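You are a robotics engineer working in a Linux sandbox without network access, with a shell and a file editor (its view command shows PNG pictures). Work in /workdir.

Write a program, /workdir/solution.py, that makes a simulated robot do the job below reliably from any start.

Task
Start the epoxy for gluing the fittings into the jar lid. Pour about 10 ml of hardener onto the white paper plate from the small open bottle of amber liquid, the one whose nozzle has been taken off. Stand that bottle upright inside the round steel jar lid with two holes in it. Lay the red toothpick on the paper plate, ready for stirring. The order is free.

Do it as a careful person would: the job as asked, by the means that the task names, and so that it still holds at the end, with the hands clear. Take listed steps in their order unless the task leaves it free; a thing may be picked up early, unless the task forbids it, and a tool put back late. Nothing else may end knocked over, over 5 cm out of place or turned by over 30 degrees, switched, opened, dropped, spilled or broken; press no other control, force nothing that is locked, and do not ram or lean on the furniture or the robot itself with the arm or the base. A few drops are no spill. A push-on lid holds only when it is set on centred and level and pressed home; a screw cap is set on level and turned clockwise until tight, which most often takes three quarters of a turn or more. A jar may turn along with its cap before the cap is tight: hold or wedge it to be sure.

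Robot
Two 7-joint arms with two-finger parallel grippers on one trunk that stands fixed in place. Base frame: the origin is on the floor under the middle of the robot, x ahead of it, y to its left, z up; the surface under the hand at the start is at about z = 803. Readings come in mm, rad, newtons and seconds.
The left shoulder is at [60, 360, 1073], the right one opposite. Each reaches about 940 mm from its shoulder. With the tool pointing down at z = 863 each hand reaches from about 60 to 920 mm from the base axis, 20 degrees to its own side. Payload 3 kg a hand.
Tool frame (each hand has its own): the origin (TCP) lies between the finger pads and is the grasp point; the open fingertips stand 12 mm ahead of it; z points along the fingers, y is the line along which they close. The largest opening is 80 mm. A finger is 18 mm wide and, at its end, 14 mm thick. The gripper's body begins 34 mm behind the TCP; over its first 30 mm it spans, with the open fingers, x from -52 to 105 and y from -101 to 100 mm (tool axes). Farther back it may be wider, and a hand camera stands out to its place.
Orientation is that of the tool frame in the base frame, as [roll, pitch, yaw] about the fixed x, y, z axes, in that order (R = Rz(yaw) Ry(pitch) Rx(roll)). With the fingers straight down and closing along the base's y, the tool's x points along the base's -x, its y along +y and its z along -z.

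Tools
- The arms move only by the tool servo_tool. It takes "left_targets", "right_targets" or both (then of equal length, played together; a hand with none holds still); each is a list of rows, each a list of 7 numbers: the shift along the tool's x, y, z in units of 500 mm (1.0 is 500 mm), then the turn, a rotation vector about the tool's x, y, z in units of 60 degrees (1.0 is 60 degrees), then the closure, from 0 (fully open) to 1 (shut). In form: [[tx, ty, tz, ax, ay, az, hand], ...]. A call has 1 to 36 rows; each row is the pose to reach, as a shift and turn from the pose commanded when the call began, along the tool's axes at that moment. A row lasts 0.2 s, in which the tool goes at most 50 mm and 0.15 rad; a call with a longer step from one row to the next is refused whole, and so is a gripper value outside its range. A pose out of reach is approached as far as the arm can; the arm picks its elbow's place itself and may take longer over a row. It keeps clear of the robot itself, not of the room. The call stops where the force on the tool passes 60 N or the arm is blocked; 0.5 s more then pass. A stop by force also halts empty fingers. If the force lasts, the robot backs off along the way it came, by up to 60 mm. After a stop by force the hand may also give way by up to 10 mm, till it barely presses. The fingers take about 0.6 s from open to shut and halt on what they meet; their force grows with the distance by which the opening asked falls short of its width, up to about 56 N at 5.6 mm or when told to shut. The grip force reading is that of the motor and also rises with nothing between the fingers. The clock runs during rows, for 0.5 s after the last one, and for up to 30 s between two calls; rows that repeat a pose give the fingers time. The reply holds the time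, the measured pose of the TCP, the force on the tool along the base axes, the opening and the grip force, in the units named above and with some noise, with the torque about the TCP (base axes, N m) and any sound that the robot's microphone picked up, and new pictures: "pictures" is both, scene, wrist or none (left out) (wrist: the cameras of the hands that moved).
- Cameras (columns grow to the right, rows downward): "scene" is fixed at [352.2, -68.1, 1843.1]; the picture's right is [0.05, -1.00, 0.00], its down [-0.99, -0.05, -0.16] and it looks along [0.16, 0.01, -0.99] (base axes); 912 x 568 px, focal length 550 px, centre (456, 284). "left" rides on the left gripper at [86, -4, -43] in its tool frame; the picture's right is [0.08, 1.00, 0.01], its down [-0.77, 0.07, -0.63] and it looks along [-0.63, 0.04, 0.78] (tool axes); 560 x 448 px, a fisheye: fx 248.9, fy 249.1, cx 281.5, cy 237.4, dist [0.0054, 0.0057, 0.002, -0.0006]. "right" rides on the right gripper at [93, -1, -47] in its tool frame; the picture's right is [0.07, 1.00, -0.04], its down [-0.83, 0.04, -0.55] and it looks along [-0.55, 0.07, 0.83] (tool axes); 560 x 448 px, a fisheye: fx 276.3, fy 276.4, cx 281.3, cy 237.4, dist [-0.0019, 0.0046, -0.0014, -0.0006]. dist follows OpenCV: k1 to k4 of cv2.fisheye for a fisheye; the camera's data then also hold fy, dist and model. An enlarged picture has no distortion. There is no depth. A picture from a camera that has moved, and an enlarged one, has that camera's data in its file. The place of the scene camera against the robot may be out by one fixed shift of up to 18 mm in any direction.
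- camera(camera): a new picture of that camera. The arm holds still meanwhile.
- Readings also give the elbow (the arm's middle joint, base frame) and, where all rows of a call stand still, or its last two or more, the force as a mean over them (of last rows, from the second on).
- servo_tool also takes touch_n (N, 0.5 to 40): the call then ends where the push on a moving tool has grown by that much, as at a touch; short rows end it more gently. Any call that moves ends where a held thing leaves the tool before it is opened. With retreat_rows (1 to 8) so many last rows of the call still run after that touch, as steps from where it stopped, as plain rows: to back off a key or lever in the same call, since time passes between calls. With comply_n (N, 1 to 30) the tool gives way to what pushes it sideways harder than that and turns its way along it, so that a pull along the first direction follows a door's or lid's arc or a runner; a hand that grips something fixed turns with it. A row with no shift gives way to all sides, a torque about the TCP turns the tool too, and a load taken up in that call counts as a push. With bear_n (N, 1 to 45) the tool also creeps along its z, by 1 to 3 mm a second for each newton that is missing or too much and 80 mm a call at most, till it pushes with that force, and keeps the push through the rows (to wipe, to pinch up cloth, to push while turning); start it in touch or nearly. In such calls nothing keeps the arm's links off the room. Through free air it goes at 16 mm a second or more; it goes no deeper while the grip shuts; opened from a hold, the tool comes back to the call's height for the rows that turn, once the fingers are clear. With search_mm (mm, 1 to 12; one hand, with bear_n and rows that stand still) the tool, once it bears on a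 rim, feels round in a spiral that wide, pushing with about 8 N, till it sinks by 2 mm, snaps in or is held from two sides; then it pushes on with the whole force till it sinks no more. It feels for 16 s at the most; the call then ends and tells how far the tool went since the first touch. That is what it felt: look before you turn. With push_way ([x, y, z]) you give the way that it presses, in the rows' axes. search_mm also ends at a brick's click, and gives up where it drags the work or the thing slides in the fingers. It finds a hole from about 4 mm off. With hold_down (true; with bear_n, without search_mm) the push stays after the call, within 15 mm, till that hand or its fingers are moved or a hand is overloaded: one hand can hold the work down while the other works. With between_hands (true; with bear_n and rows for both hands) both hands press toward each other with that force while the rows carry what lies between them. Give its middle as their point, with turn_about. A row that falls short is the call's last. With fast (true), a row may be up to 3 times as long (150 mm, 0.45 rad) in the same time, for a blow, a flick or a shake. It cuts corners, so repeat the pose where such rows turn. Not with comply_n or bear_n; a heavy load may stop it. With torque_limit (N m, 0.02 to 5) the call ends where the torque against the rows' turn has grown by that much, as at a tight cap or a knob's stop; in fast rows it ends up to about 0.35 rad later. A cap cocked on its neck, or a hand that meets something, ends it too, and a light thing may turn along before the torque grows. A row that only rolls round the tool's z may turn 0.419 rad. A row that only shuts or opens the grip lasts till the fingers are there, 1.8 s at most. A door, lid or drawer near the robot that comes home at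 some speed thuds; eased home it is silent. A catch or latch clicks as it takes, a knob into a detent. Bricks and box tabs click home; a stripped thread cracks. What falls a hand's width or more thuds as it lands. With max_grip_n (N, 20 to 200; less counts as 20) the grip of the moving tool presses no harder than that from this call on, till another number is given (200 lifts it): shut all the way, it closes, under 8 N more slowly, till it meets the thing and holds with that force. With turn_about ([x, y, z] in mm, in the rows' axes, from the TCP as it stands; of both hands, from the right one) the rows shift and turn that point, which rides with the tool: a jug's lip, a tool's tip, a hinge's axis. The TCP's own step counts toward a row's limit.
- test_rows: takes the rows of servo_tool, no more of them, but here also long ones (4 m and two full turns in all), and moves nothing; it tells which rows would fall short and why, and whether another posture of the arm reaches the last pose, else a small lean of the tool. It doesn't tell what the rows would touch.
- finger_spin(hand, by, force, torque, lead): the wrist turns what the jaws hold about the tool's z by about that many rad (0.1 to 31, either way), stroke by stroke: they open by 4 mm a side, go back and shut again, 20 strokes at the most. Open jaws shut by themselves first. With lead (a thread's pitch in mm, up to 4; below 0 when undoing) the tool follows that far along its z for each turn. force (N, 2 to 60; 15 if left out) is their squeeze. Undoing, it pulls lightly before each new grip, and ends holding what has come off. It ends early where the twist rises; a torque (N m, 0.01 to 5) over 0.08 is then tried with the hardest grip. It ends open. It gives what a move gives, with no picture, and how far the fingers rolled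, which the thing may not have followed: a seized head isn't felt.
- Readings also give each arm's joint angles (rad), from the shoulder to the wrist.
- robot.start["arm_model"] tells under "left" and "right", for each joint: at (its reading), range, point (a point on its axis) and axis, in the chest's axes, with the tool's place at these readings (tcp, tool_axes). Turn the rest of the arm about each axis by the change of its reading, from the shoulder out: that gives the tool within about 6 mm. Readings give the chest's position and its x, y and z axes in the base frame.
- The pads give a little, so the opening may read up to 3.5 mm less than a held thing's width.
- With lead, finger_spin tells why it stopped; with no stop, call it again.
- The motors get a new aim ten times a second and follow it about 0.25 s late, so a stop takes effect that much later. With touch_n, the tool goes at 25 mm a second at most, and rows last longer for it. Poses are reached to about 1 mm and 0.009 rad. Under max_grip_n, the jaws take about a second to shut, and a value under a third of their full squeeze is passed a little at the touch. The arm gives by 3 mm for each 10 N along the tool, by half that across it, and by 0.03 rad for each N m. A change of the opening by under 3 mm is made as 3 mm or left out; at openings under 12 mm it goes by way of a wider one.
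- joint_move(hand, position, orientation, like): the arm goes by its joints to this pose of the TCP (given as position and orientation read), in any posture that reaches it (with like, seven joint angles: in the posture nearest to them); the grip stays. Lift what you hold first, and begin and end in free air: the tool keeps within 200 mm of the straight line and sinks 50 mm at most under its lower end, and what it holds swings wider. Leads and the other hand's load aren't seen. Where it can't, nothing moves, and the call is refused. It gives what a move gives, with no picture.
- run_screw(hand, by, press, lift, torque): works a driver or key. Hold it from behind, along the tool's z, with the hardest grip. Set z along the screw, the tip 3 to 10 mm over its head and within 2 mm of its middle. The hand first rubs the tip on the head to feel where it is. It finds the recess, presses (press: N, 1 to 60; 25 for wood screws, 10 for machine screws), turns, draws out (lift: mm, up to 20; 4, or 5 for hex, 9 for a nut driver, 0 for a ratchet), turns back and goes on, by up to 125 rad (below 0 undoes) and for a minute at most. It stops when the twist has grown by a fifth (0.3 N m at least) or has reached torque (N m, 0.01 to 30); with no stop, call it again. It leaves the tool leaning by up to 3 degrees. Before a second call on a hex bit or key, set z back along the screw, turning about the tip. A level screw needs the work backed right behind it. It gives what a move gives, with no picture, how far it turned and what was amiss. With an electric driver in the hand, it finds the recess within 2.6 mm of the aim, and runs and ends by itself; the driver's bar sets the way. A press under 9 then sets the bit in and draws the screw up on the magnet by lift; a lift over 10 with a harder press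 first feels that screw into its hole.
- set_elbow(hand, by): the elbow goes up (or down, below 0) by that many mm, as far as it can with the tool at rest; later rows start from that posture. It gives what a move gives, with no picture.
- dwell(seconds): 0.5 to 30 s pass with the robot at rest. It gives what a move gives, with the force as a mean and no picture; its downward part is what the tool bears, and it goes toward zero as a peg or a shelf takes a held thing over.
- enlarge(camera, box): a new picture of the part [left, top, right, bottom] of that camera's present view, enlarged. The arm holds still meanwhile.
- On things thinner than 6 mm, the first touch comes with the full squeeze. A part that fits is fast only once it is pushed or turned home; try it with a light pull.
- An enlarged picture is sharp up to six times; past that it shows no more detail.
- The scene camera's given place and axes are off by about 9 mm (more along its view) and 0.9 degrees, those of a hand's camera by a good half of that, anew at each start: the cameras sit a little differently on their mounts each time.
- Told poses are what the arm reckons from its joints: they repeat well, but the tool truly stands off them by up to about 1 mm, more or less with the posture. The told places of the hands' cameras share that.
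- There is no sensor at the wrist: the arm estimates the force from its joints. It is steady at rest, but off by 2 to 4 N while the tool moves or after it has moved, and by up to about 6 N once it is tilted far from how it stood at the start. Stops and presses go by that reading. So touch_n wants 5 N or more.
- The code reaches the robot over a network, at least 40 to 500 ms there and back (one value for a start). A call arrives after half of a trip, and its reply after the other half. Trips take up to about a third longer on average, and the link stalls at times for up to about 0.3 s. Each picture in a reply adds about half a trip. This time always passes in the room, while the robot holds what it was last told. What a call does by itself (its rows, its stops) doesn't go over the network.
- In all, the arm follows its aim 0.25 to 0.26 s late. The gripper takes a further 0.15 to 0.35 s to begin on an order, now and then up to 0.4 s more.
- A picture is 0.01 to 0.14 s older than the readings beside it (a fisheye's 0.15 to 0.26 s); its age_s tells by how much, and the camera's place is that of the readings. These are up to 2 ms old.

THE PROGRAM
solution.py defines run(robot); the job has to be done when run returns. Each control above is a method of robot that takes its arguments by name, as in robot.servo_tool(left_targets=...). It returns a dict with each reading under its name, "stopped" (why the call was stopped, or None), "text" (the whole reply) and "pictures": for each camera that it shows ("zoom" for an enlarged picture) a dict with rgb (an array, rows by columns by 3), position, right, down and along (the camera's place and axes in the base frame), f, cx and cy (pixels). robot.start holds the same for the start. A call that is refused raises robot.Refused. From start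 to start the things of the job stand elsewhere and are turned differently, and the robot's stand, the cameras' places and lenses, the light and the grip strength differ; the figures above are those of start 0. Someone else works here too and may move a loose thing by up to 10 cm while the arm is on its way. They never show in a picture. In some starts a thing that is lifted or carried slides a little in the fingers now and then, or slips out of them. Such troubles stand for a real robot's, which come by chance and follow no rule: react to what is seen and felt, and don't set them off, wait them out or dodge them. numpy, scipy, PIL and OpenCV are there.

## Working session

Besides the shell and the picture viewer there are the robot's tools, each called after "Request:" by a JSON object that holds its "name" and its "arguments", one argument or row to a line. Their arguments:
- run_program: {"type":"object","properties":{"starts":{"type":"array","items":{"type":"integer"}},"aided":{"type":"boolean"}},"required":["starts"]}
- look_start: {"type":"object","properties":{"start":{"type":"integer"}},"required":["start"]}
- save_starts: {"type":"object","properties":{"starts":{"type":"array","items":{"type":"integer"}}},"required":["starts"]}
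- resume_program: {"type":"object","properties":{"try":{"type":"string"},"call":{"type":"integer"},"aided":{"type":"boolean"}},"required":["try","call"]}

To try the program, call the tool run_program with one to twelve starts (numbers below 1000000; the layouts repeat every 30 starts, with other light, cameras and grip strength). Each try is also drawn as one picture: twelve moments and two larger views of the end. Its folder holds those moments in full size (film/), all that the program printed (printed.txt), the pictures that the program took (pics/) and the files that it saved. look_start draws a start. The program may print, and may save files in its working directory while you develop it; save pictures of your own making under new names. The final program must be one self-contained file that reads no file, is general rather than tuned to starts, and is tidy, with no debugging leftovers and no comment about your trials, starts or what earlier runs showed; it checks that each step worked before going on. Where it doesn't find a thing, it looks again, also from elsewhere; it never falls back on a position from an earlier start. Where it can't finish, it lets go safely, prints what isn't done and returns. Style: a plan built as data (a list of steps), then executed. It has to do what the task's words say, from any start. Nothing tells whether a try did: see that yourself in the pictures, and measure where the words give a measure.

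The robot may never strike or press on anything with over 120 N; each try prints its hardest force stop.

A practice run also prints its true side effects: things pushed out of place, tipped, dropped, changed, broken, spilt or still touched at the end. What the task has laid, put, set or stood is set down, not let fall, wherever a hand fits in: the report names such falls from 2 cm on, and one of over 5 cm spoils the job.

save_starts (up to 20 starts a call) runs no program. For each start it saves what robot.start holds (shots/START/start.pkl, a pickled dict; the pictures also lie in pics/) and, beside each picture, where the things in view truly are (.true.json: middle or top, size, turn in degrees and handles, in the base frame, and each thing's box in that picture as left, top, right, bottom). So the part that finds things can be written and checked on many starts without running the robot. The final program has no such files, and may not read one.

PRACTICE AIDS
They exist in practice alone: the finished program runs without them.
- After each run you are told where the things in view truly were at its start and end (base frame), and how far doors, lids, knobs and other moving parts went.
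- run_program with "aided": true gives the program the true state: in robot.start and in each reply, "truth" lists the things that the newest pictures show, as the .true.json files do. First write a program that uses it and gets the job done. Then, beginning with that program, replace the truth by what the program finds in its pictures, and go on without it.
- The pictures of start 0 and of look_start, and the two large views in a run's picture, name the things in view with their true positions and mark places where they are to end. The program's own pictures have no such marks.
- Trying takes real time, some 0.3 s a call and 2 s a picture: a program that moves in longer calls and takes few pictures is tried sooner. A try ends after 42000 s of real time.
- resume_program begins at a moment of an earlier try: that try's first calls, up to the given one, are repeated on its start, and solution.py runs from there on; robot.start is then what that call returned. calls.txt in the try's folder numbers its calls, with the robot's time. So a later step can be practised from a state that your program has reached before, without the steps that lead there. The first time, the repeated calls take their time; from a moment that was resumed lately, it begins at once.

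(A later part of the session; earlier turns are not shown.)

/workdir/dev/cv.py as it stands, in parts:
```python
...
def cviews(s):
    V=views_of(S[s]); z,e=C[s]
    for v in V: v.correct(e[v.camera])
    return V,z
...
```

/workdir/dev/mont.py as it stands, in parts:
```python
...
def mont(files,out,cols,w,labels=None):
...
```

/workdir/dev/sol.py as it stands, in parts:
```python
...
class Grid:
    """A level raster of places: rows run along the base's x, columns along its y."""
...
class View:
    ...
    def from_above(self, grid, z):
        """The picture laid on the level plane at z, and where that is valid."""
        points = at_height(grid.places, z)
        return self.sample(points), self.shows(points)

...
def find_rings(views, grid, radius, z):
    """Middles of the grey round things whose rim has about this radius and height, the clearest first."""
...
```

View /workdir/view/a.jpg

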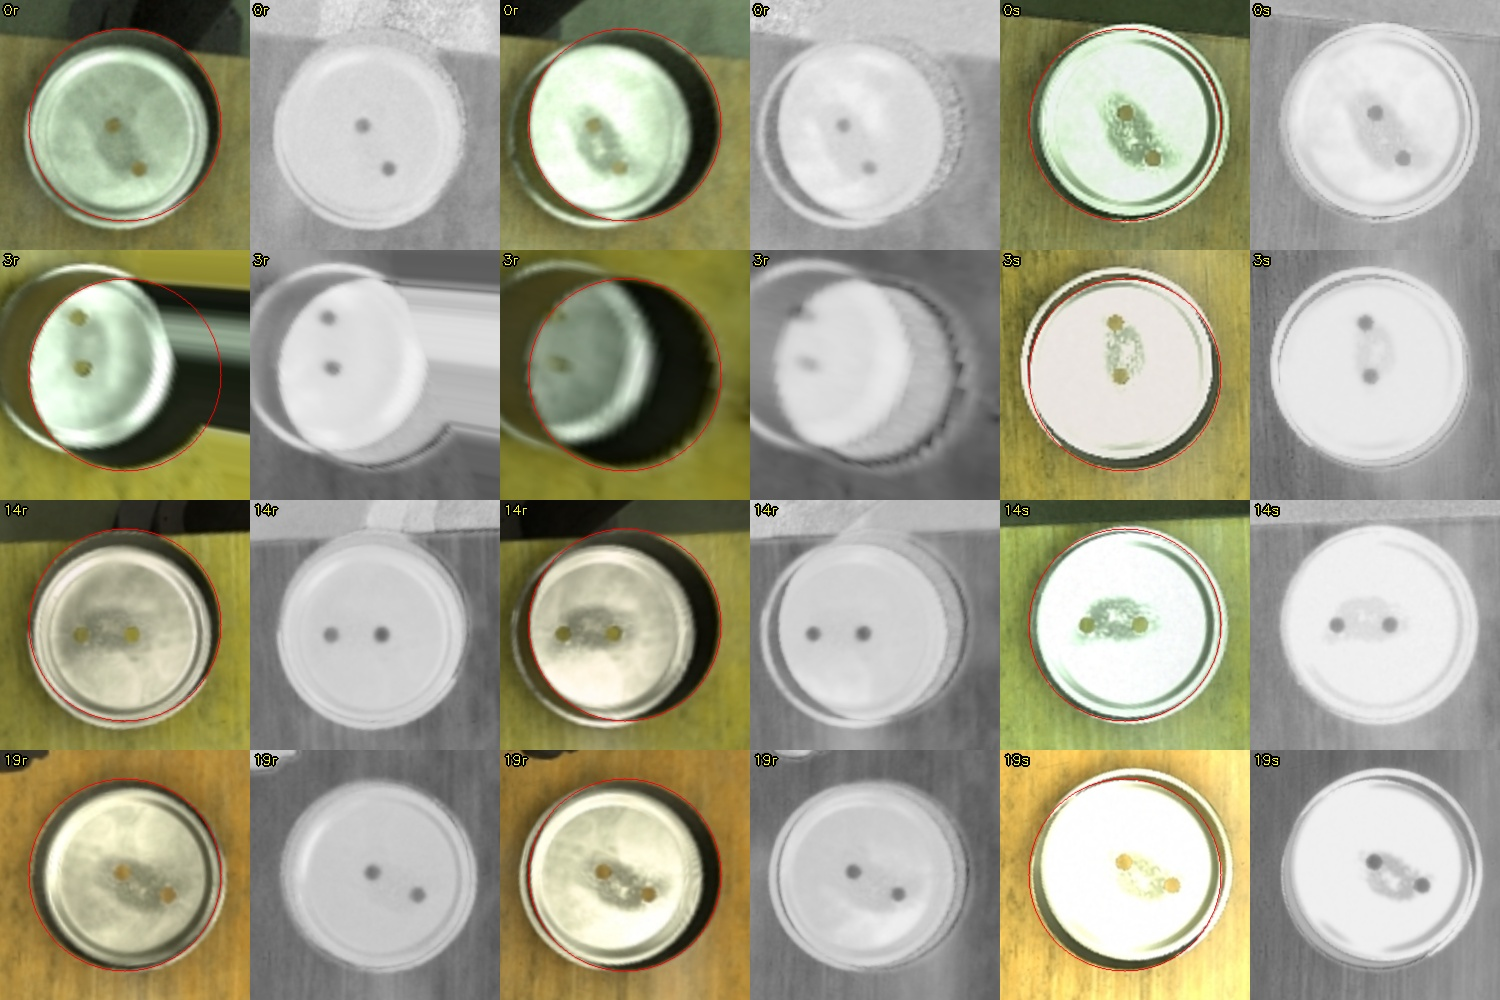

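```bash
cd /workdir; ls; ls dev src runs; cat dev/build.sh; cat src/a_head.py src/b_view.py
```

```text
dev
pics
runs
shots
solution.py
src
start0
view
dev:
base.py
build.sh
cal.pkl
cv.py
data.py
e1.py
e2.py
e3.py
e4.py
e5.py
kin.py
mont.py
pm.py
sideview.py
sol.py
summ.py
t_cal.py
t_find.py
top.py

runs:
002_start0
004_start4
005_start4
006_start4
007_start4
008_start4
009_start0
009_start22
009_start9
010_start12
010_start13
010_start14
010_start17
010_start18
010_start2
010_start20
010_start21
010_start24
010_start26
010_start3
010_start6
011_start10
011_start11
011_start15
011_start16
011_start19
011_start27
011_start28
011_start31
011_start34
011_start35
011_start37
011_start38
012_start23
012_start25
012_start29

src:
a_head.py
b_view.py
c_find.py
#!/bin/bash
cd /workdir; cat src/*.py > dev/sol.py
"""Pour 10 ml of hardener on the paper plate, stand the bottle in the jar lid, lay the red toothpick on the plate.

Lengths are in mm and angles in degrees unless a name says otherwise. Places are in the robot's base frame.
"""
from dataclasses import dataclass, replace
from itertools import combinations

import cv2
import numpy as np
from scipy import ndimage
from scipy.optimize import least_squares
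from scipy.spatial.transform import Rotation

HANDS = ("left", "right")
SIDE = {"left": 1, "right": -1}
UP = np.array([0.0, 0.0, 1.0])
ROUGH_BENCH_Z = 800.0
WORK_MIDDLE, WORK_HALF = np.array([600.0, -70.0]), np.array([340.0, 630.0])

PLATE_RADIUS, PLATE_HEIGHT, PLATE_FLOOR = 126.0, 20.0, 2.0
LID_RADIUS, LID_HEIGHT = 78.0, 30.0
BOTTLE_RADIUS, BOTTLE_HEIGHT, MOUTH_RADIUS = 22.5, 116.0, 11.3
TOOTHPICK_LENGTH = 66.0


class Failed(Exception):
    """A step could not be done."""


def direction(angle):
    """Level unit vector, or an array of them, at an angle from the base's x."""
    angle = np.radians(angle)
    return np.stack([np.cos(angle), np.sin(angle)], -1)


def bearing(vector):
    return float(np.degrees(np.arctan2(vector[1], vector[0])))


def length(vectors):
    return np.linalg.norm(vectors, axis=-1)


def at_height(xy, z):
    xy = np.asarray(xy, float)
    return np.concatenate([xy, np.broadcast_to(z, xy.shape[:-1])[..., None]], -1)


def blur(image, sigma):
    return cv2.GaussianBlur(image.astype(np.float32), (0, 0), sigma)


# ---------------------------------------------------------------- pictures

class Grid:
    """A level raster of places: rows run along the base's x, columns along its y."""

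    def __init__(self, middle, half, step):
        self.step = step
        self.corner = np.asarray(middle[:2], float) - half
        self.shape = tuple((2 * np.broadcast_to(half, 2) / step).astype(int) + 1)
        self.places = self.place(np.moveaxis(np.indices(self.shape), 0, -1))

    def place(self, index):
        return self.corner + self.step * np.asarray(index, float)

    def peak(self, score):
        index = np.unravel_index(np.argmax(score), score.shape)
        return self.place(index), float(score[index])


class View:
    """A picture with its camera's geometry. `error` is that camera's mounting error: a shift and a turn."""

    def __init__(self, camera, picture, error=np.zeros(6), hand=None):
        self.camera, self.picture, self.hand = camera, picture, hand
        self.rgb = np.asarray(picture["rgb"], np.float32)
        self.focal = np.array([picture["f"], picture.get("fy", picture["f"])], float)
        self.centre = np.array([picture["cx"], picture["cy"]], float)
        self.dist = picture["dist"] if picture.get("model") == "fisheye" else None
        self.told_origin = np.array(picture["position"], float)
        self.told_axes = np.column_stack([picture[name] for name in ("right", "down", "along")])
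        self.correct(error)

    def correct(self, error):
        self.origin = self.told_origin + self.told_axes @ error[:3]
        self.axes = self.told_axes @ Rotation.from_rotvec(error[3:], degrees=True).as_matrix()

    def project(self, points):
        local = (points - self.origin) @ self.axes
        if self.dist is None:
            scale = 1 / np.maximum(local[..., 2], 1e-3)
        else:
            radius = length(local[..., :2]) + 1e-9
            angle = np.minimum(np.arctan2(radius, local[..., 2]), 1.5)
            scale = angle * np.polyval([*self.dist[::-1], 1], angle ** 2) / radius
        return self.centre + self.focal * local[..., :2] * scale[..., None]

    def shows(self, points):
        """Which points lie inside the picture and aren't behind the camera's own gripper."""
        pixels = self.project(points)
        size = np.array(self.rgb.shape[1::-1])
        seen = np.all((pixels >= 1) & (pixels <= size - 2), -1)
        if self.dist is not None:
            seen &= length(pixels - self.centre) < size[0] / 2
        if self.hand is not None:
            tcp, axes, opening = self.hand
            eye, rays = (self.origin - tcp) @ axes, (points - self.origin) @ axes
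            for face in (-11, 0, 11, 24):
                hit = eye + rays * ((face - eye[0]) / np.minimum(rays[..., :1], -1e-6))
                across, ahead = np.abs(hit[..., 1]) - opening / 2, hit[..., 2]
                hidden = ahead < -30 if face > 11 else (ahead < 16) & (across > -5) & (across < 26 - 0.5 * ahead)
                seen &= ~hidden
        return seen

    def sample(self, points, image=None):
        """Colours, or the values of a derived image, at a two-dimensional array of points."""
        pixels = self.project(points).astype(np.float32)
        return cv2.remap(self.rgb if image is None else image, pixels[..., 0], pixels[..., 1],
                         cv2.INTER_LINEAR, borderMode=cv2.BORDER_REPLICATE)

    def from_above(self, grid, z):
        """The picture laid on the level plane at z, and where that is valid."""
        points = at_height(grid.places, z)
        return self.sample(points), self.shows(points)

    def on_plane(self, local_rays, z):
        rays = local_rays @ self.axes.T
        return self.origin[:2] + rays[:, :2] * (z - self.origin[2]) / rays[:, 2:]

    def pixel_size(self, points):
        """About how many mm of the bench one pixel covers at these points."""
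        rays = points - self.origin
        return length(rays) ** 1.5 / np.sqrt(np.abs(rays[..., 2]) + 1) / self.focal[0]


def match_grain(views, z, reach):
    """Pairs of rays from two views to the same patch of wood grain."""
    grid, half = Grid(WORK_MIDDLE, WORK_HALF, 2.0), 14
    span = int(reach / grid.step)
    grains, usable = [], []
    for view in views:
        rgb, seen = view.from_above(grid, z)
        light = np.log(rgb[..., :2].sum(-1) + 30)
        grains.append(np.clip(blur(light, 0.8) - blur(light, 5), -0.15, 0.15))
        wood = (rgb[..., 2] < 0.9 * rgb[..., :2].mean(-1)) & (rgb[..., 0] > 45)
        seen &= wood & (view.pixel_size(at_height(grid.places, z)) < 3.2)
        usable.append(ndimage.uniform_filter(seen.astype(float), 2 * half + 7) > 0.97)
    edge = half + span
    spots = [(i, j) for i in range(edge, grid.shape[0] - edge, half) for j in range(edge, grid.shape[1] - edge, half)]
    matches = []
    for a, b in combinations(range(len(views)), 2):
        pairs = []
        for i, j in spots:
            if not (usable[a][i, j] and usable[b][i, j]):
                continue
            fit = cv2.matchTemplate(grains[b][i - edge:i + edge + 1, j - edge:j + edge + 1],
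                                    grains[a][i - half:i + half + 1, j - half:j + half + 1], cv2.TM_CCOEFF_NORMED)
            u, v = np.unravel_index(np.argmax(fit), fit.shape)
            if fit[u, v] > 0.7 and 0 < u < 2 * span and 0 < v < 2 * span:
                fine = [(line[0] - line[2]) / (2 * (line[0] - 2 * line[1] + line[2]) - 1e-9)
                        for line in (fit[u - 1:u + 2, v], fit[u, v - 1:v + 2])]
                pairs.append([(i, j), (i + u - span + fine[0], j + v - span + fine[1])])
        if pairs:
            points = at_height(grid.place(pairs), z)
            matches.append([(views[k], (points[:, n] - views[k].origin) @ views[k].axes) for n, k in enumerate((a, b))])
    return matches


def calibrate(views):
    """The bench's height and each camera's mounting error that make the views agree, or None if they don't."""
    cameras = sorted({view.camera for view in views})
    spread = np.concatenate([[15, 15, 20, 1, 1, 1] if name == "scene" else [4, 4, 8, 0.5, 0.5, 0.5] for name in cameras])

    def apply(guess):
        errors = dict(zip(cameras, guess[1:].reshape(-1, 6)))
        for view in views:
            view.correct(errors[view.camera])
        return errors

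    def misfit(guess, matches):
        apply(guess)
        gaps = [a.on_plane(rays_a, guess[0]) - b.on_plane(rays_b, guess[0]) for (a, rays_a), (b, rays_b) in matches]
        return np.concatenate([np.concatenate(gaps).ravel(), 0.5 * guess[1:] / spread])

    guess = np.concatenate([[ROUGH_BENCH_Z], np.zeros(len(spread))])
    apply(guess)
    for reach, loss in ((40, "soft_l1"), (8, "cauchy")):
        matches = match_grain(views, guess[0], reach)
        if sum(len(rays) for (_, rays), _ in matches) < 100:
            return None
        fit = least_squares(misfit, guess, args=(matches,), loss=loss, x_scale=np.concatenate([[5], spread]))
        guess, errors = fit.x, apply(fit.x)
    return (float(guess[0]), errors) if np.median(np.abs(fit.fun)) < 1.0 else None
```

```bash
cd /workdir; cat src/c_find.py; cat dev/base.py; cat dev/e5.py; cat dev/cv.py dev/t_find.py dev/data.py
```

```text
# ---------------------------------------------------------------- finding things

def greyness(rgb):
    """Near 1 on white, grey and steel, about half that on wood and amber."""
    return np.minimum((rgb[..., 2] + 12) / (rgb[..., :2].mean(-1) + 12), 1.05)


def redness(rgb):
    return np.log((rgb[..., 0] + 12) / (rgb[..., 1] + 12))


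def pooled(scores, weights, doubt=0.3):
    """The weighted mean over views, lowered where little is seen."""
    weights = np.array(weights, float)
    return (np.array(scores) * weights).sum(0) / (weights.sum(0) + doubt)


def fit_ring(views, middle, radius, z, reach):
    """Middle and radius of the level ring that is greyer inside than outside, and the share of it that is seen."""
    spokes = direction(np.arange(0, 360, 3))
    offsets = np.arange(-reach - 4, reach + 4, 0.5)
    edges, spoke_of = [], []
    for view in views:
        points = at_height(middle + spokes[:, None] * (radius + offsets)[:, None], z)
        fall = -ndimage.gaussian_filter1d(greyness(view.sample(points)), 2.5, axis=1, order=1)[:, 8:-8]
        good = np.flatnonzero(view.shows(points).all(1) & (fall.max(1) > 0.012))
        edges.append(points[good, fall[good].argmax(1) + 8, :2])
        spoke_of.append(good)
    edges, spoke_of = np.concatenate(edges), np.concatenate(spoke_of)
    if len(edges) < 20:
        return middle, radius, 0.0
    fit = least_squares(lambda ring: np.append(length(edges - ring[:2]) - ring[2], 0.5 * (ring[2] - radius)),
                        [*middle, radius], loss="cauchy", f_scale=1.5)
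    return fit.x[:2], fit.x[2], len(set(spoke_of[np.abs(fit.fun[:-1]) < 2])) / len(spokes)


def find_rings(views, grid, radius, z):
    """Middles of the grey round things whose rim has about this radius and height, the clearest first."""
    wide = Grid(grid.places.mean((0, 1)), np.array(grid.shape) * grid.step / 2 + radius + 12, 3.0)
    offsets = Grid((0, 0), 3 * round(radius * 0.37), 3.0).places
    ring = np.exp(-0.5 * ((length(offsets) - radius) / 2.5) ** 2)
    inward = -offsets / (length(offsets)[..., None] + 1e-6) * ring[..., None]
    scores, weights = [], []
    for view in views:
        rgb, seen = view.from_above(wide, z)
        seen = ndimage.binary_erosion(seen, iterations=2)
        slope = np.stack(np.gradient(blur(greyness(rgb), 1.3)), -1)
        slope *= (seen / (length(slope) + 0.02))[..., None]
        share = cv2.filter2D(seen.astype(np.float32), -1, ring / ring.sum(), borderType=cv2.BORDER_CONSTANT)
        votes = sum(cv2.filter2D(slope[..., k], -1, inward[..., k], borderType=cv2.BORDER_CONSTANT) for k in (0, 1))
        scores.append(votes / ring.sum() / (share + 0.01))
        weights.append(share)
    score = pooled(scores, weights)
    score[np.any((wide.places < grid.places[0, 0]) | (wide.places > grid.places[-1, -1]), -1)] = 0
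    found = []
    for _ in range(4):
        rough, strength = wide.peak(score)
        score[length(wide.places - rough) < radius / 2] = 0
        middle, size, _ = fit_ring(views, rough, radius, z, 10)
        middle, size, share = fit_ring(views, middle, size, z, 4)
        if DBG: print('  ring',radius,rough,round(strength,2),middle,round(size,1),round(share,2))
        if strength > 0.2 and share > 0.4 and abs(size / radius - 1) < 0.08:
            found.append(middle)
    return found


def find_plate(views, grid, bench):
    for middle in find_rings(views, grid, PLATE_RADIUS, bench + PLATE_HEIGHT):
        return middle
    return None


def hole_contrast(views, middle, bench):
    """How clearly the wood shows through two opposite holes near the middle of a steel floor."""
    spokes = direction(np.arange(0, 360, 10))[:, None] * np.arange(14, 26, 2)[:, None]
    points = at_height(middle + spokes, bench + 1)
    best = 0.0
    for view in views:
        if view.shows(points).all():
            grey = greyness(view.sample(points)).mean(1)
            best = max(best, np.median(grey) - np.maximum(grey, np.roll(grey, len(grey) // 2)).min())
    return best


def find_lid(views, grid, bench):
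    for middle in find_rings(views, grid, LID_RADIUS, bench + LID_HEIGHT):
        if DBG: print('  holes',hole_contrast(views, middle, bench))
        if hole_contrast(views, middle, bench) > 0.06:
            return middle
    return None


def round_bottle(view, middles, floor, angles, radius, height):
    """Points round upright bottles at these middles; angle 0 faces the camera."""
    toward = view.origin[:2] - middles
    facing = np.degrees(np.arctan2(toward[..., 1], toward[..., 0]))
    return [at_height(middles + radius * direction(facing + angle), floor + height) for angle in angles]


def bottle_likeness(view, grid, floor):
    """How much each place looks like the hardener: grey liquid over a brown band over a pale label."""
    grey, red = greyness(view.rgb), redness(view.rgb)

    def values(image, radius, height, angles=(-50, -17, 17, 50)):
        return [view.sample(points, image) for points in round_bottle(view, grid.places, floor, angles, radius, height)]

    liquid = np.mean(values(grey, 15, 60, (-100, -45, 45, 100)), 0)
    beside = np.mean(values(grey, 31, 50, (-90, 90)), 0)
    band, band_red, label, label_red = (np.mean(values(image, BOTTLE_RADIUS, height), 0)
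                                        for height in (49, 35) for image in (grey, red))
    signs = [liquid - beside, np.minimum(liquid, label) - band, 1.5 * (band_red - label_red)]
    foot = at_height(grid.places, floor + 50)
    rays = view.origin - foot
    slant = np.clip(length(rays[..., :2]) / length(rays) / 0.45, 0.2, 1)
    return np.mean(np.clip(signs, -0.3, 0.3), 0) / 0.3, view.shows(foot) * slant * (view.pixel_size(foot) < 3.5)


def band_sharpness(view, grid, floor):
    """How well the two edges of the brown band fit a bottle at each place."""
    brown = redness(view.rgb) - greyness(view.rgb)
    total = np.zeros(grid.shape)
    for height, sign in ((56.5, -1), (52.5, 1), (45, 1), (41, -1)):
        for points in round_bottle(view, grid.places, floor, range(-80, 81, 10), BOTTLE_RADIUS, height):
            total += sign * view.sample(points, brown)
    return total


def find_bottle(views, grid, floor):
    rough, strength = grid.peak(pooled(*zip(*(bottle_likeness(view, grid, floor) for view in views))))
    if DBG:
        sc=pooled(*zip(*(bottle_likeness(view, grid, floor) for view in views))); sc[length(grid.places-rough)<40]=0; print('  bottle',rough,round(strength,2),grid.peak(sc))
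    if strength < 0.4:
        return None
    near = Grid(rough, 8, 0.5)
    seeing = [view for view in views if view.shows(at_height(rough, floor + 50))]
    return near.peak(blur(sum(band_sharpness(view, near, floor) for view in seeing), 2))[0]


def find_toothpick(views, grid, floor):
    """Middle and direction of the thin red line of a toothpick's length."""
    grid = Grid(grid.places.mean((0, 1)), np.array(grid.shape) * grid.step / 2, 1.0)
    scores, weights = [], []
    for view in views:
        rgb, seen = view.from_above(grid, floor + 1)
        scores.append(blur(redness(rgb), 0.7))
        scores[-1] -= np.median(scores[-1][seen]) if seen.any() else 0
        weights.append(seen / np.maximum(view.pixel_size(at_height(grid.places, floor)), 0.7) ** 3)
    red = pooled(scores, weights, doubt=0.02).astype(np.float32)
    offsets = Grid((0, 0), 60, 1.0).places

    def strip(angle, start, end, aside):
        along, across = offsets @ direction(angle), offsets @ direction(angle + 90)
        kernel = np.exp(-0.5 * ((across - aside) / 0.7) ** 2) * (along > start) * (along < end)
        return cv2.filter2D(red, -1, (kernel / kernel.sum()).astype(np.float32))

    best = (0.0, None, None)
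    allsc=np.zeros(grid.shape)
    for angle in range(0, 180, 4):
        halves = [strip(angle, *span, 0) - np.maximum(strip(angle, *span, -4.5), strip(angle, *span, 4.5))
                  for span in ((-28, 0), (0, 28))]
        beyond = [strip(angle, *span, 0) - strip(angle, *span, 4.5) for span in ((-56, -42), (42, 56))]
        score=np.minimum(*halves) - np.maximum(np.maximum(*beyond), 0); allsc=np.maximum(allsc,score)
        middle, strength = grid.peak(score)
        best = max(best, (strength, middle, angle), key=lambda item: item[0])
    strength, middle, angle = best
    if DBG: allsc[length(grid.places-middle)<40]=0; print('  pick',middle,round(strength,2),grid.peak(allsc))
    if strength < 0.06:
        return None
    along, across = ((grid.places - middle) @ direction(angle + turn) for turn in (0, 90))
    around = (np.abs(along) < 48) & (np.abs(across) < 5)
    body = grid.places[around & (red > np.median(red[around]) + 0.45 * strength)]
    axis = np.linalg.svd(body - body.mean(0), full_matrices=False)[2][0]
    return np.append(body.mean(0), bearing(axis))


DBG=0
import numpy as np, cv2, pickle, json
from scipy.spatial.transform import Rotation as Rot, Slerp
def unit(v): v=np.asarray(v,float); return v/np.linalg.norm(v)
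def tool_axes(heading,pitch):
    """tool z points along heading, pitched below horizontal; x (camera side) is up/forward"""
    h=np.array([np.cos(heading),np.sin(heading),0]); up=np.array([0,0,1.])
    z=h*np.cos(pitch)-up*np.sin(pitch); x=h*np.sin(pitch)+up*np.cos(pitch)
    return np.column_stack([x,np.cross(z,x),z])
class Rig:
    def __init__(s,robot):
        s.r=robot; s.last=robot.start; s.n=0
    def pose(s,h):
        return np.array(s.last[h+'_position'],float),Rot.from_euler('xyz',s.last[h+'_orientation']).as_matrix()
    def call(s,name,**k):
        r=getattr(s.r,name)(**k)
        if 'left_position' in r or 'right_position' in r: s.last={**s.last,**r}
        return r
    def rows(s,h,poses,grip):
        p0,R0=s.pose(h)
        return [list(map(float,[*(R0.T@(p-p0)/500),*(Rot.from_matrix(R0.T@R).as_rotvec()/np.radians(60)),grip])) for p,R in poses]
    def move(s,h,p,R,grip,step=40,turn=0.13,**k):
        while True:
            p0,R0=s.pose(h)
            if R is None: R=R0
            rv=Rot.from_matrix(R0.T@R).as_rotvec()
            n=int(max(1,np.ceil(max(np.linalg.norm(p-p0)/step,np.linalg.norm(rv)/turn))))
            poses=[(p0+(p-p0)*i/n,R0@Rot.from_rotvec(rv*i/n).as_matrix()) for i in range(1,min(n,36)+1)]
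            r=s.call('servo_tool',**{h+'_targets':s.rows(h,poses,grip)},**k)
            if r['stopped']: print('STOP',r['stopped'])
            if n<=36 or r['stopped']: return r
    def save(s,tag,r):
        s.n+=1
        pickle.dump({'pics':r['pictures'],'state':{k:v for k,v in s.last.items() if k!='pictures'},'truth':r.get('truth')},open(f'd{s.n:03d}_{tag}.pkl','wb'))
def project(pic,P):
    d=np.asarray(P,float)-pic['position']
    x,y,z=d@pic['right'],d@pic['down'],d@pic['along']
    if pic.get('model')=='fisheye':
        r=np.hypot(x,y)+1e-9; t=np.arctan2(r,z); k=pic['dist']
        s=t*(1+k[0]*t**2+k[1]*t**4+k[2]*t**6+k[3]*t**8)/r
    else: s=1/z
    return np.stack([pic['cx']+pic['f']*x*s,pic['cy']+pic.get('fy',pic['f'])*y*s],-1)
def cam_now(g,cam):
    p=dict(g.r.start['pictures'][cam]) if cam in g.r.start['pictures'] else None
    if cam=='scene': return p
    p0=np.array(g.r.start[cam+'_position']);R0=Rot.from_euler('xyz',g.r.start[cam+'_orientation']).as_matrix()
    p1,R1=g.pose(cam); D=R1@R0.T
    p['position']=p1+D@(p['position']-p0)
    for k in('right','down','along'): p[k]=D@p[k]
    return p
def zoom(g,cam,P,rad,tag='z'):
    c=cam_now(g,cam)
    o=np.array([[i,j,k] for i in(-1,0,1) for j in(-1,0,1) for k in(-1,0,1) if(i,j,k)!=(0,0,0)],float); o/=np.linalg.norm(o,axis=1)[:,None]
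    uv=project(c,P+o*rad); H,W=c['rgb'].shape[:2]
    box=[int(max(0,uv[:,0].min())),int(max(0,uv[:,1].min())),int(min(W,uv[:,0].max())),int(min(H,uv[:,1].max()))]
    try: r=g.call('enlarge',camera=cam,box=box)
    except g.r.Refused as e: print('refused',box,e); return
    g.save(tag,r); return r
def jm(g,h,p,R,**k):
    return g.call('joint_move',hand=h,position=list(map(float,p)),orientation=list(map(float,Rot.from_matrix(R).as_euler('xyz'))),**k)
def both(g,goals,**k):
    n=1
    for h,(p,R) in goals.items():
        p0,R0=g.pose(h); n=max(n,int(np.ceil(max(np.linalg.norm(p-p0)/40,Rot.from_matrix(R0.T@R).magnitude()/.13))))
    a={}
    for h,(p,R) in goals.items():
        p0,R0=g.pose(h); rv=Rot.from_matrix(R0.T@R).as_rotvec()
        a[h+'_targets']=g.rows(h,[(p0+(p-p0)*min(i,n)/n,R0@Rot.from_rotvec(rv*min(i,n)/n).as_matrix()) for i in range(1,n+3)],0)
    r=g.call('servo_tool',**a,**k)
    print([k for k in r if 'reach' in k],r['stopped'],r['left_joint angles'],r['right_joint angles'],file=open('log.txt','a'))
    return r
def run(robot):
    g=Rig(robot); g.save('s',robot.start)
    D=np.radians
    for (pl,hl,ql),(pr,hr,qr) in [(((560,260,1090),-100,52),((540,-360,1090),100,52)),
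                                  (((640,130,1060),-165,55),((660,-200,1060),165,55)),
                                  (((520,440,1050),-80,25),((520,-500,1050),80,25))]:
        r=both(g,{'left':(np.array(pl),tool_axes(D(hl),D(ql))),'right':(np.array(pr),tool_axes(D(hr),D(qr)))},pictures='wrist'); g.save('v',r)
    g.save('c',g.call('camera',camera='scene'))
import sys; sys.path.insert(0,'dev')
from t_cal import *
from mont import mont
S=surveys(); T=truths(); C=pickle.load(open('dev/cal.pkl','rb'))
def cviews(s):
    V=views_of(S[s]); z,e=C[s]
    for v in V: v.correct(e[v.camera])
    return V,z
def tr(s,n):
    t=T.get(s%30,{}).get(n); return np.array(t['centre'][:2],float) if t else np.full(2,np.nan)
import sys; sys.path.insert(0,'dev')
from cv import *
sol.DBG=int(os.environ.get('DBG',0))
G=Grid(WORK_MIDDLE,WORK_HALF,3.)
F={'p':(find_plate,'paper plate'),'l':(find_lid,'steel jar lid'),'b':(find_bottle,'epoxy hardener bottle'),'t':(find_toothpick,'red toothpick')}
res={}
for s in ([int(a) for a in sys.argv[2:]] or S):
    V,z=cviews(s); o=[]
    for k in sys.argv[1]:
        t=time.time(); r=F[k][0](V,G,z); res[s,k]=r
        o+=[k,r,None if r is None else r[:2]-tr(s,F[k][1]),'%.1fs'%(time.time()-t)]
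    print(s,*o)
if len(sys.argv[1])==4 and len(sys.argv)==2: pickle.dump(res,open('dev/found.pkl','wb'))
import json,glob,pickle,re,numpy as np,cv2,os
def truths():
    T={}
    for f in glob.glob('shots/*/pics/*.true.json'):
        s=int(f.split('/')[1])%30
        for t in json.load(open(f))['things']: T.setdefault(s,{})[t['name']]=t
    T[17]={n:dict(centre=c,yaw=y) for n,c,y in[('epoxy hardener bottle',[403,48,859],-49),('paper plate',[719,20,811],0),('steel jar lid',[435,-224,816],0),('red toothpick',[425,164,802],-123),('hardener nozzle',[527,268,822],0)]}
    return T
def surveys():
    out={}
    for d in sorted(glob.glob('runs/009_*')+glob.glob('runs/01[012]_*')):
        s=int(d.split('start')[1]); reps=[]
        for f in sorted(glob.glob(d+'/d*.pkl')):
            x=pickle.load(open(f,'rb')); reps.append({**x['state'],'pictures':x['pics']})
        out[s]=reps
    return dict(sorted(out.items()))
def loadpic(png):
    p=json.load(open(png[:-4]+'.json')); p={k:(np.array(v) if isinstance(v,list) else v) for k,v in p.items()}
    p['rgb']=cv2.imread(png)[:,:,::-1].copy(); return p
```

```bash
cd /workdir; cat dev/t_cal.py dev/kin.py dev/e3.py dev/mont.py dev/pm.py; ls runs/007_start4 | head -80; cat runs/007_start4/calls.txt | head -40
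```

```text
import sys,time; sys.path.insert(0,'dev')
from data import *; import sol; from sol import *
np.set_printoptions(precision=1,suppress=True,linewidth=200)
def views_of(reps):
    V=[]
    for r in reps:
        for c,p in r['pictures'].items():
            hand=None if c=='scene' else (np.array(r[c+'_position']),Rotation.from_euler('xyz',r[c+'_orientation']).as_matrix(),r[c+'_gripper_width'])
            V.append(View(c,p,hand=hand))
    return V[1:]
if __name__=='__main__':
    S=surveys(); T=truths(); out={}
    ls=sol.least_squares; info=[]
    def spy(*a,**k):
        f=ls(*a,**k); info.append((len(f.fun)//2,round(float(np.median(np.abs(f.fun))),2))); return f
    sol.least_squares=spy
    for s,reps in S.items():
        V=views_of(reps); t=time.time(); c=calibrate(V); out[s]=c
        tz=T.get(s%30,{}).get('paper plate',{}).get('centre',[0,0,np.nan])[2]-10
        print(s,'%.1fs'%(time.time()-t),info[-2:],'z %.1f err %.1f'%(c[0],c[0]-tz),*c[1].values())
    pickle.dump(out,open('dev/cal.pkl','wb'))
import numpy as np,pickle,sys
sys.path.insert(0,'dev')
from base import *
class Kin:
    def __init__(s,m,chest=np.array([0,0,1073.])):
        s.at=np.array(m['at']); s.lo,s.hi=np.array(m['range']).T
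        s.pt=np.array(m['point'])+chest; s.ax=np.array(m['axis']); s.ax/=np.linalg.norm(s.ax,axis=1)[:,None]
        s.tcp=np.array(m['tcp'])+chest; s.R=np.array(m['tool_axes']).T
        s.K=np.array([np.cross(np.eye(3),a) for a in s.ax])
    def fk(s,q):
        n=len(q); R=np.tile(np.eye(3),(n,1,1)); t=np.zeros((n,3)); P=[];A=[]
        for j in range(7):
            p=R@s.pt[j]+t; P.append(p); A.append(R@s.ax[j])
            a=(q[:,j]-s.at[j])[:,None,None]
            R=R@(np.eye(3)+np.sin(a)*s.K[j]+(1-np.cos(a))*s.K[j]@s.K[j]); t=p-R@s.pt[j]
        return R@s.tcp+t,R@s.R,np.stack(P,1),np.stack(A,1)
    def ik(s,q,p,R,it=60,gain=0.05):
        q=q.copy()
        for i in range(it):
            pp,RR,P,A=s.fk(q)
            J=np.concatenate([np.cross(A,pp[:,None]-P)/300,A],2).transpose(0,2,1)
            e=np.concatenate([(p-pp)/300,Rot.from_matrix(R@RR.transpose(0,2,1)).as_rotvec()],1)
            Ji=J.transpose(0,2,1)@np.linalg.inv(J@J.transpose(0,2,1)+1e-3*np.eye(6))
            g=np.clip(gain*(1/(q-s.lo+.1)**2-1/(s.hi-q+.1)**2),-.2,.2)*(i<it-4)
            dq=(Ji@(e-(J@g[...,None])[...,0])[...,None])[...,0]+g
            dq*=np.minimum(1,0.4/(np.abs(dq).max(1,keepdims=True)+1e-9))
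            q=np.clip(q+dq,s.lo,s.hi)
        return q,np.linalg.norm(e,axis=1)
    def margin(s,q): return np.minimum(q-s.lo,s.hi-q).min(-1)
if __name__=='__main__':
    d=pickle.load(open('shots/1/start.pkl','rb')); k=Kin(d['arm_model']['right'])
    rng=np.random.default_rng(0)
    hs=range(-135,136,15)
    for pitch,z in((20,860),(35,880),(60,900),(90,880),(115,870)):
        print('pitch',pitch,'   ',*[f'{h:4d}' for h in hs])
        for r in range(350,951,75):
            row=[]
            for h in hs:
                N=24
                q0=k.at+rng.normal(size=(N,7))*[.6,.3,.6,.3,1,.5,0]; q0[:,6]=rng.uniform(k.lo[6],k.hi[6],N); q0=np.clip(q0,k.lo,k.hi)
                q,e=k.ik(q0,np.array([60+r,-360,z]),tool_axes(np.radians(h),np.radians(pitch)))
                P=k.fk(q)[2]
                ok=(e<.005)&(P[:,3,2]>1120)
                row.append(f'{k.margin(q[ok]).max():4.2f}' if ok.any() else '   -')
            print('  r',r,'     ',*row)
def run(robot):
    g=Rig(robot)
    T={t['name']:t for t in robot.start['truth']}
    b=np.array(T['epoxy hardener bottle']['centre']); z0=b[2]-58
    pl=np.array(T['paper plate']['centre']); pl[2]=z0
    hd=np.arctan2(b[1]-360,b[0]-60)-np.radians(80)
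    Rr=tool_axes(np.radians(35),np.radians(50))@np.diag([-1,-1,1])
    jm(g,'right',pl+[-170,-150,250],Rr)
    PI=25
    R=tool_axes(hd,np.radians(PI))
    g.move('left',b-R[:,2]*90+[0,0,130],R,0)
    G=b+[0,0,12]
    r=g.move('left',G-R[:,2]*70,R,0)
    r=g.move('left',G,R,0,step=10)
    zoom(g,'left',b+[0,0,58],17,'level_open')
    r=g.call('servo_tool',left_targets=[[0,0,0,0,0,0,1]]*2,max_grip_n=20)
    r=g.move('left',G+[0,0,80],R,1,step=15)
    zoom(g,'left',b+[0,0,138],17,'level0')
    lip=R.T@(np.array([0,0,46.])+np.array([np.cos(hd),np.sin(hd),0])*11)
    hd=np.arctan2(pl[1]-360,pl[0]-60)-np.radians(90)
    h=np.array([np.cos(hd),np.sin(hd),0])
    def go(tilt,**k):
        Rt=tool_axes(hd,np.radians(PI+tilt))
        L=pl+[-25,0,38+max(0,116*np.cos(np.radians(tilt)))]
        return g.move('left',L-Rt@lip,Rt,1,step=25,**k)
    def level(tag):
        p,Rn=g.pose('left'); zoom(g,'left',p+Rn@R.T@[0,0,46.],17,tag)
    go(0); level('level1')
    g.move('right',pl+[-170,-150,120],Rr,0)
    for t in (30,60,80): go(t,turn=.08)
    go(97,turn=.08)
    for i in range(10):
        r=g.call('camera',camera='left'); g.save('p',r)
        r=g.call('dwell',seconds=0.8); print(r['clock'],r['left_mean force'],r['left_ft_torque'])
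    go(75,turn=.14,pictures='wrist')
    for i in range(3):
        r=g.call('dwell',seconds=2); r=g.call('camera',camera='left'); g.save('q',r)
    go(40); go(0)
    for i in range(4):
        level('level2'); zoom(g,'left',pl+[-25,0,3],60,'pud'); zoom(g,'right',pl+[-25,0,3],50,'pudside'); r=g.call('dwell',seconds=3*2**i); print(r['clock'],r['left_mean force'])
import sys,cv2,numpy as np
def mont(files,out,cols,w,labels=None):
    ims=[]
    for i,f in enumerate(files):
        im=cv2.imread(f) if isinstance(f,str) else f
        h=int(im.shape[0]*w/im.shape[1]); im=cv2.resize(im,(w,h),interpolation=cv2.INTER_AREA if w<im.shape[1] else cv2.INTER_CUBIC)
        lab=labels[i] if labels else (f[-32:] if isinstance(f,str) else str(i))
        cv2.putText(im,lab,(3,14),0,0.45,(0,0,0),3);cv2.putText(im,lab,(3,14),0,0.45,(0,255,255),1)
        ims.append(im)
    H=max(i.shape[0] for i in ims)
    ims=[np.pad(i,((0,H-i.shape[0]),(0,0),(0,0))) for i in ims]
    while len(ims)%cols: ims.append(np.zeros_like(ims[0]))
    cv2.imwrite(out,np.vstack([np.hstack(ims[i:i+cols]) for i in range(0,len(ims),cols)]))
if __name__=='__main__':
    mont(sys.argv[4:],sys.argv[1],int(sys.argv[2]),int(sys.argv[3]))
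import sys,pickle,glob,os,cv2
sys.path.insert(0,'dev')
from mont import mont
# pm.py out cols width pkl...
ims=[];lab=[]
for f in sys.argv[4:]:
    d=pickle.load(open(f,'rb'))
    for c,p in d['pics'].items():
        ims.append(p['rgb'][:,:,::-1].copy()); lab.append(os.path.basename(f)[:-4]+' %.1f'%d['state']['clock'])
mont(ims,sys.argv[1],int(sys.argv[2]),int(sys.argv[3]),lab)
calls.txt
d001_level_open.pkl
d002_level0.pkl
d003_level1.pkl
d004_p.pkl
d005_p.pkl
d006_p.pkl
d007_p.pkl
d008_p.pkl
d009_p.pkl
d010_p.pkl
d011_p.pkl
d012_p.pkl
d013_p.pkl
d014_q.pkl
d015_q.pkl
d016_q.pkl
d017_level2.pkl
d018_pud.pkl
d019_pudside.pkl
d020_level2.pkl
d021_pud.pkl
d022_pudside.pkl
d023_level2.pkl
d024_pud.pkl
d025_pudside.pkl
d026_level2.pkl
d027_pud.pkl
d028_pudside.pkl
film
film.png
pics
printed.txt
solution.py
1 2.4 s joint_move
2 5.6 s servo_tool
3 7.2 s servo_tool
4 9.4 s servo_tool
5 9.4 s enlarge
6 12.2 s servo_tool
7 13.9 s servo_tool
8 14.0 s enlarge
9 16.2 s servo_tool
10 16.2 s enlarge
11 18.0 s servo_tool
12 19.9 s servo_tool
13 21.9 s servo_tool
14 23.6 s servo_tool
15 25.0 s servo_tool
16 25.1 s camera
17 26.5 s dwell
18 26.5 s camera
19 27.9 s dwell
20 28.0 s camera
21 29.4 s dwell
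22 29.4 s camera
23 30.8 s dwell
24 30.9 s camera
25 32.3 s dwell
26 32.4 s camera
27 33.8 s dwell
28 33.8 s camera
29 35.2 s dwell
30 35.3 s camera
31 36.7 s dwell
32 36.7 s camera
33 38.1 s dwell
34 38.2 s camera
35 39.5 s dwell
36 40.9 s servo_tool
37 43.5 s dwell
38 43.5 s camera
39 46.1 s dwell
40 46.2 s camera
```

View /workdir/start0/pics/000_scene.png

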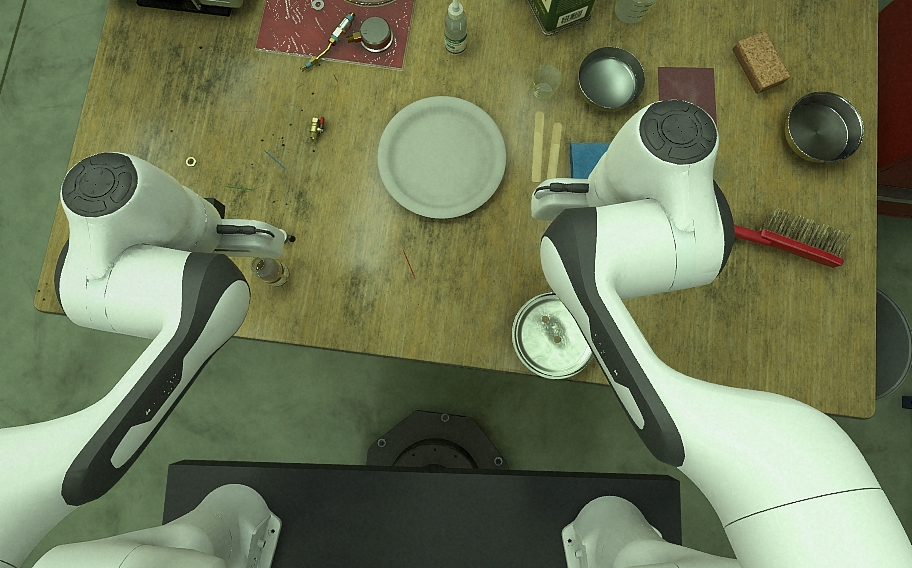

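```bash
cd /workdir; cat > dev/t_lid.py <<'E'
import sys; sys.path.insert(0,'dev')
from cv import *
G=Grid(WORK_MIDDLE,WORK_HALF,3.)
ims=[];lab=[]
for s in list(S)[:30:4]:
    V,z=cviews(s)
    m=find_rings(V,G,76.5,z+30)[0]
    g=Grid(m,90,1.)
    for v in (V[8],V[2],V[3],V[4],V[6]):
        rgb,seen=v.from_above(g,z+1); ims.append((rgb*seen[...,None])[::-1,::-1,::-1].astype(np.uint8).copy()); lab.append(f'{s} {m.round()}')
mont(ims,'view/a.png',10,150,lab)
E
python3 dev/t_lid.py
```

```text
(no output)
```

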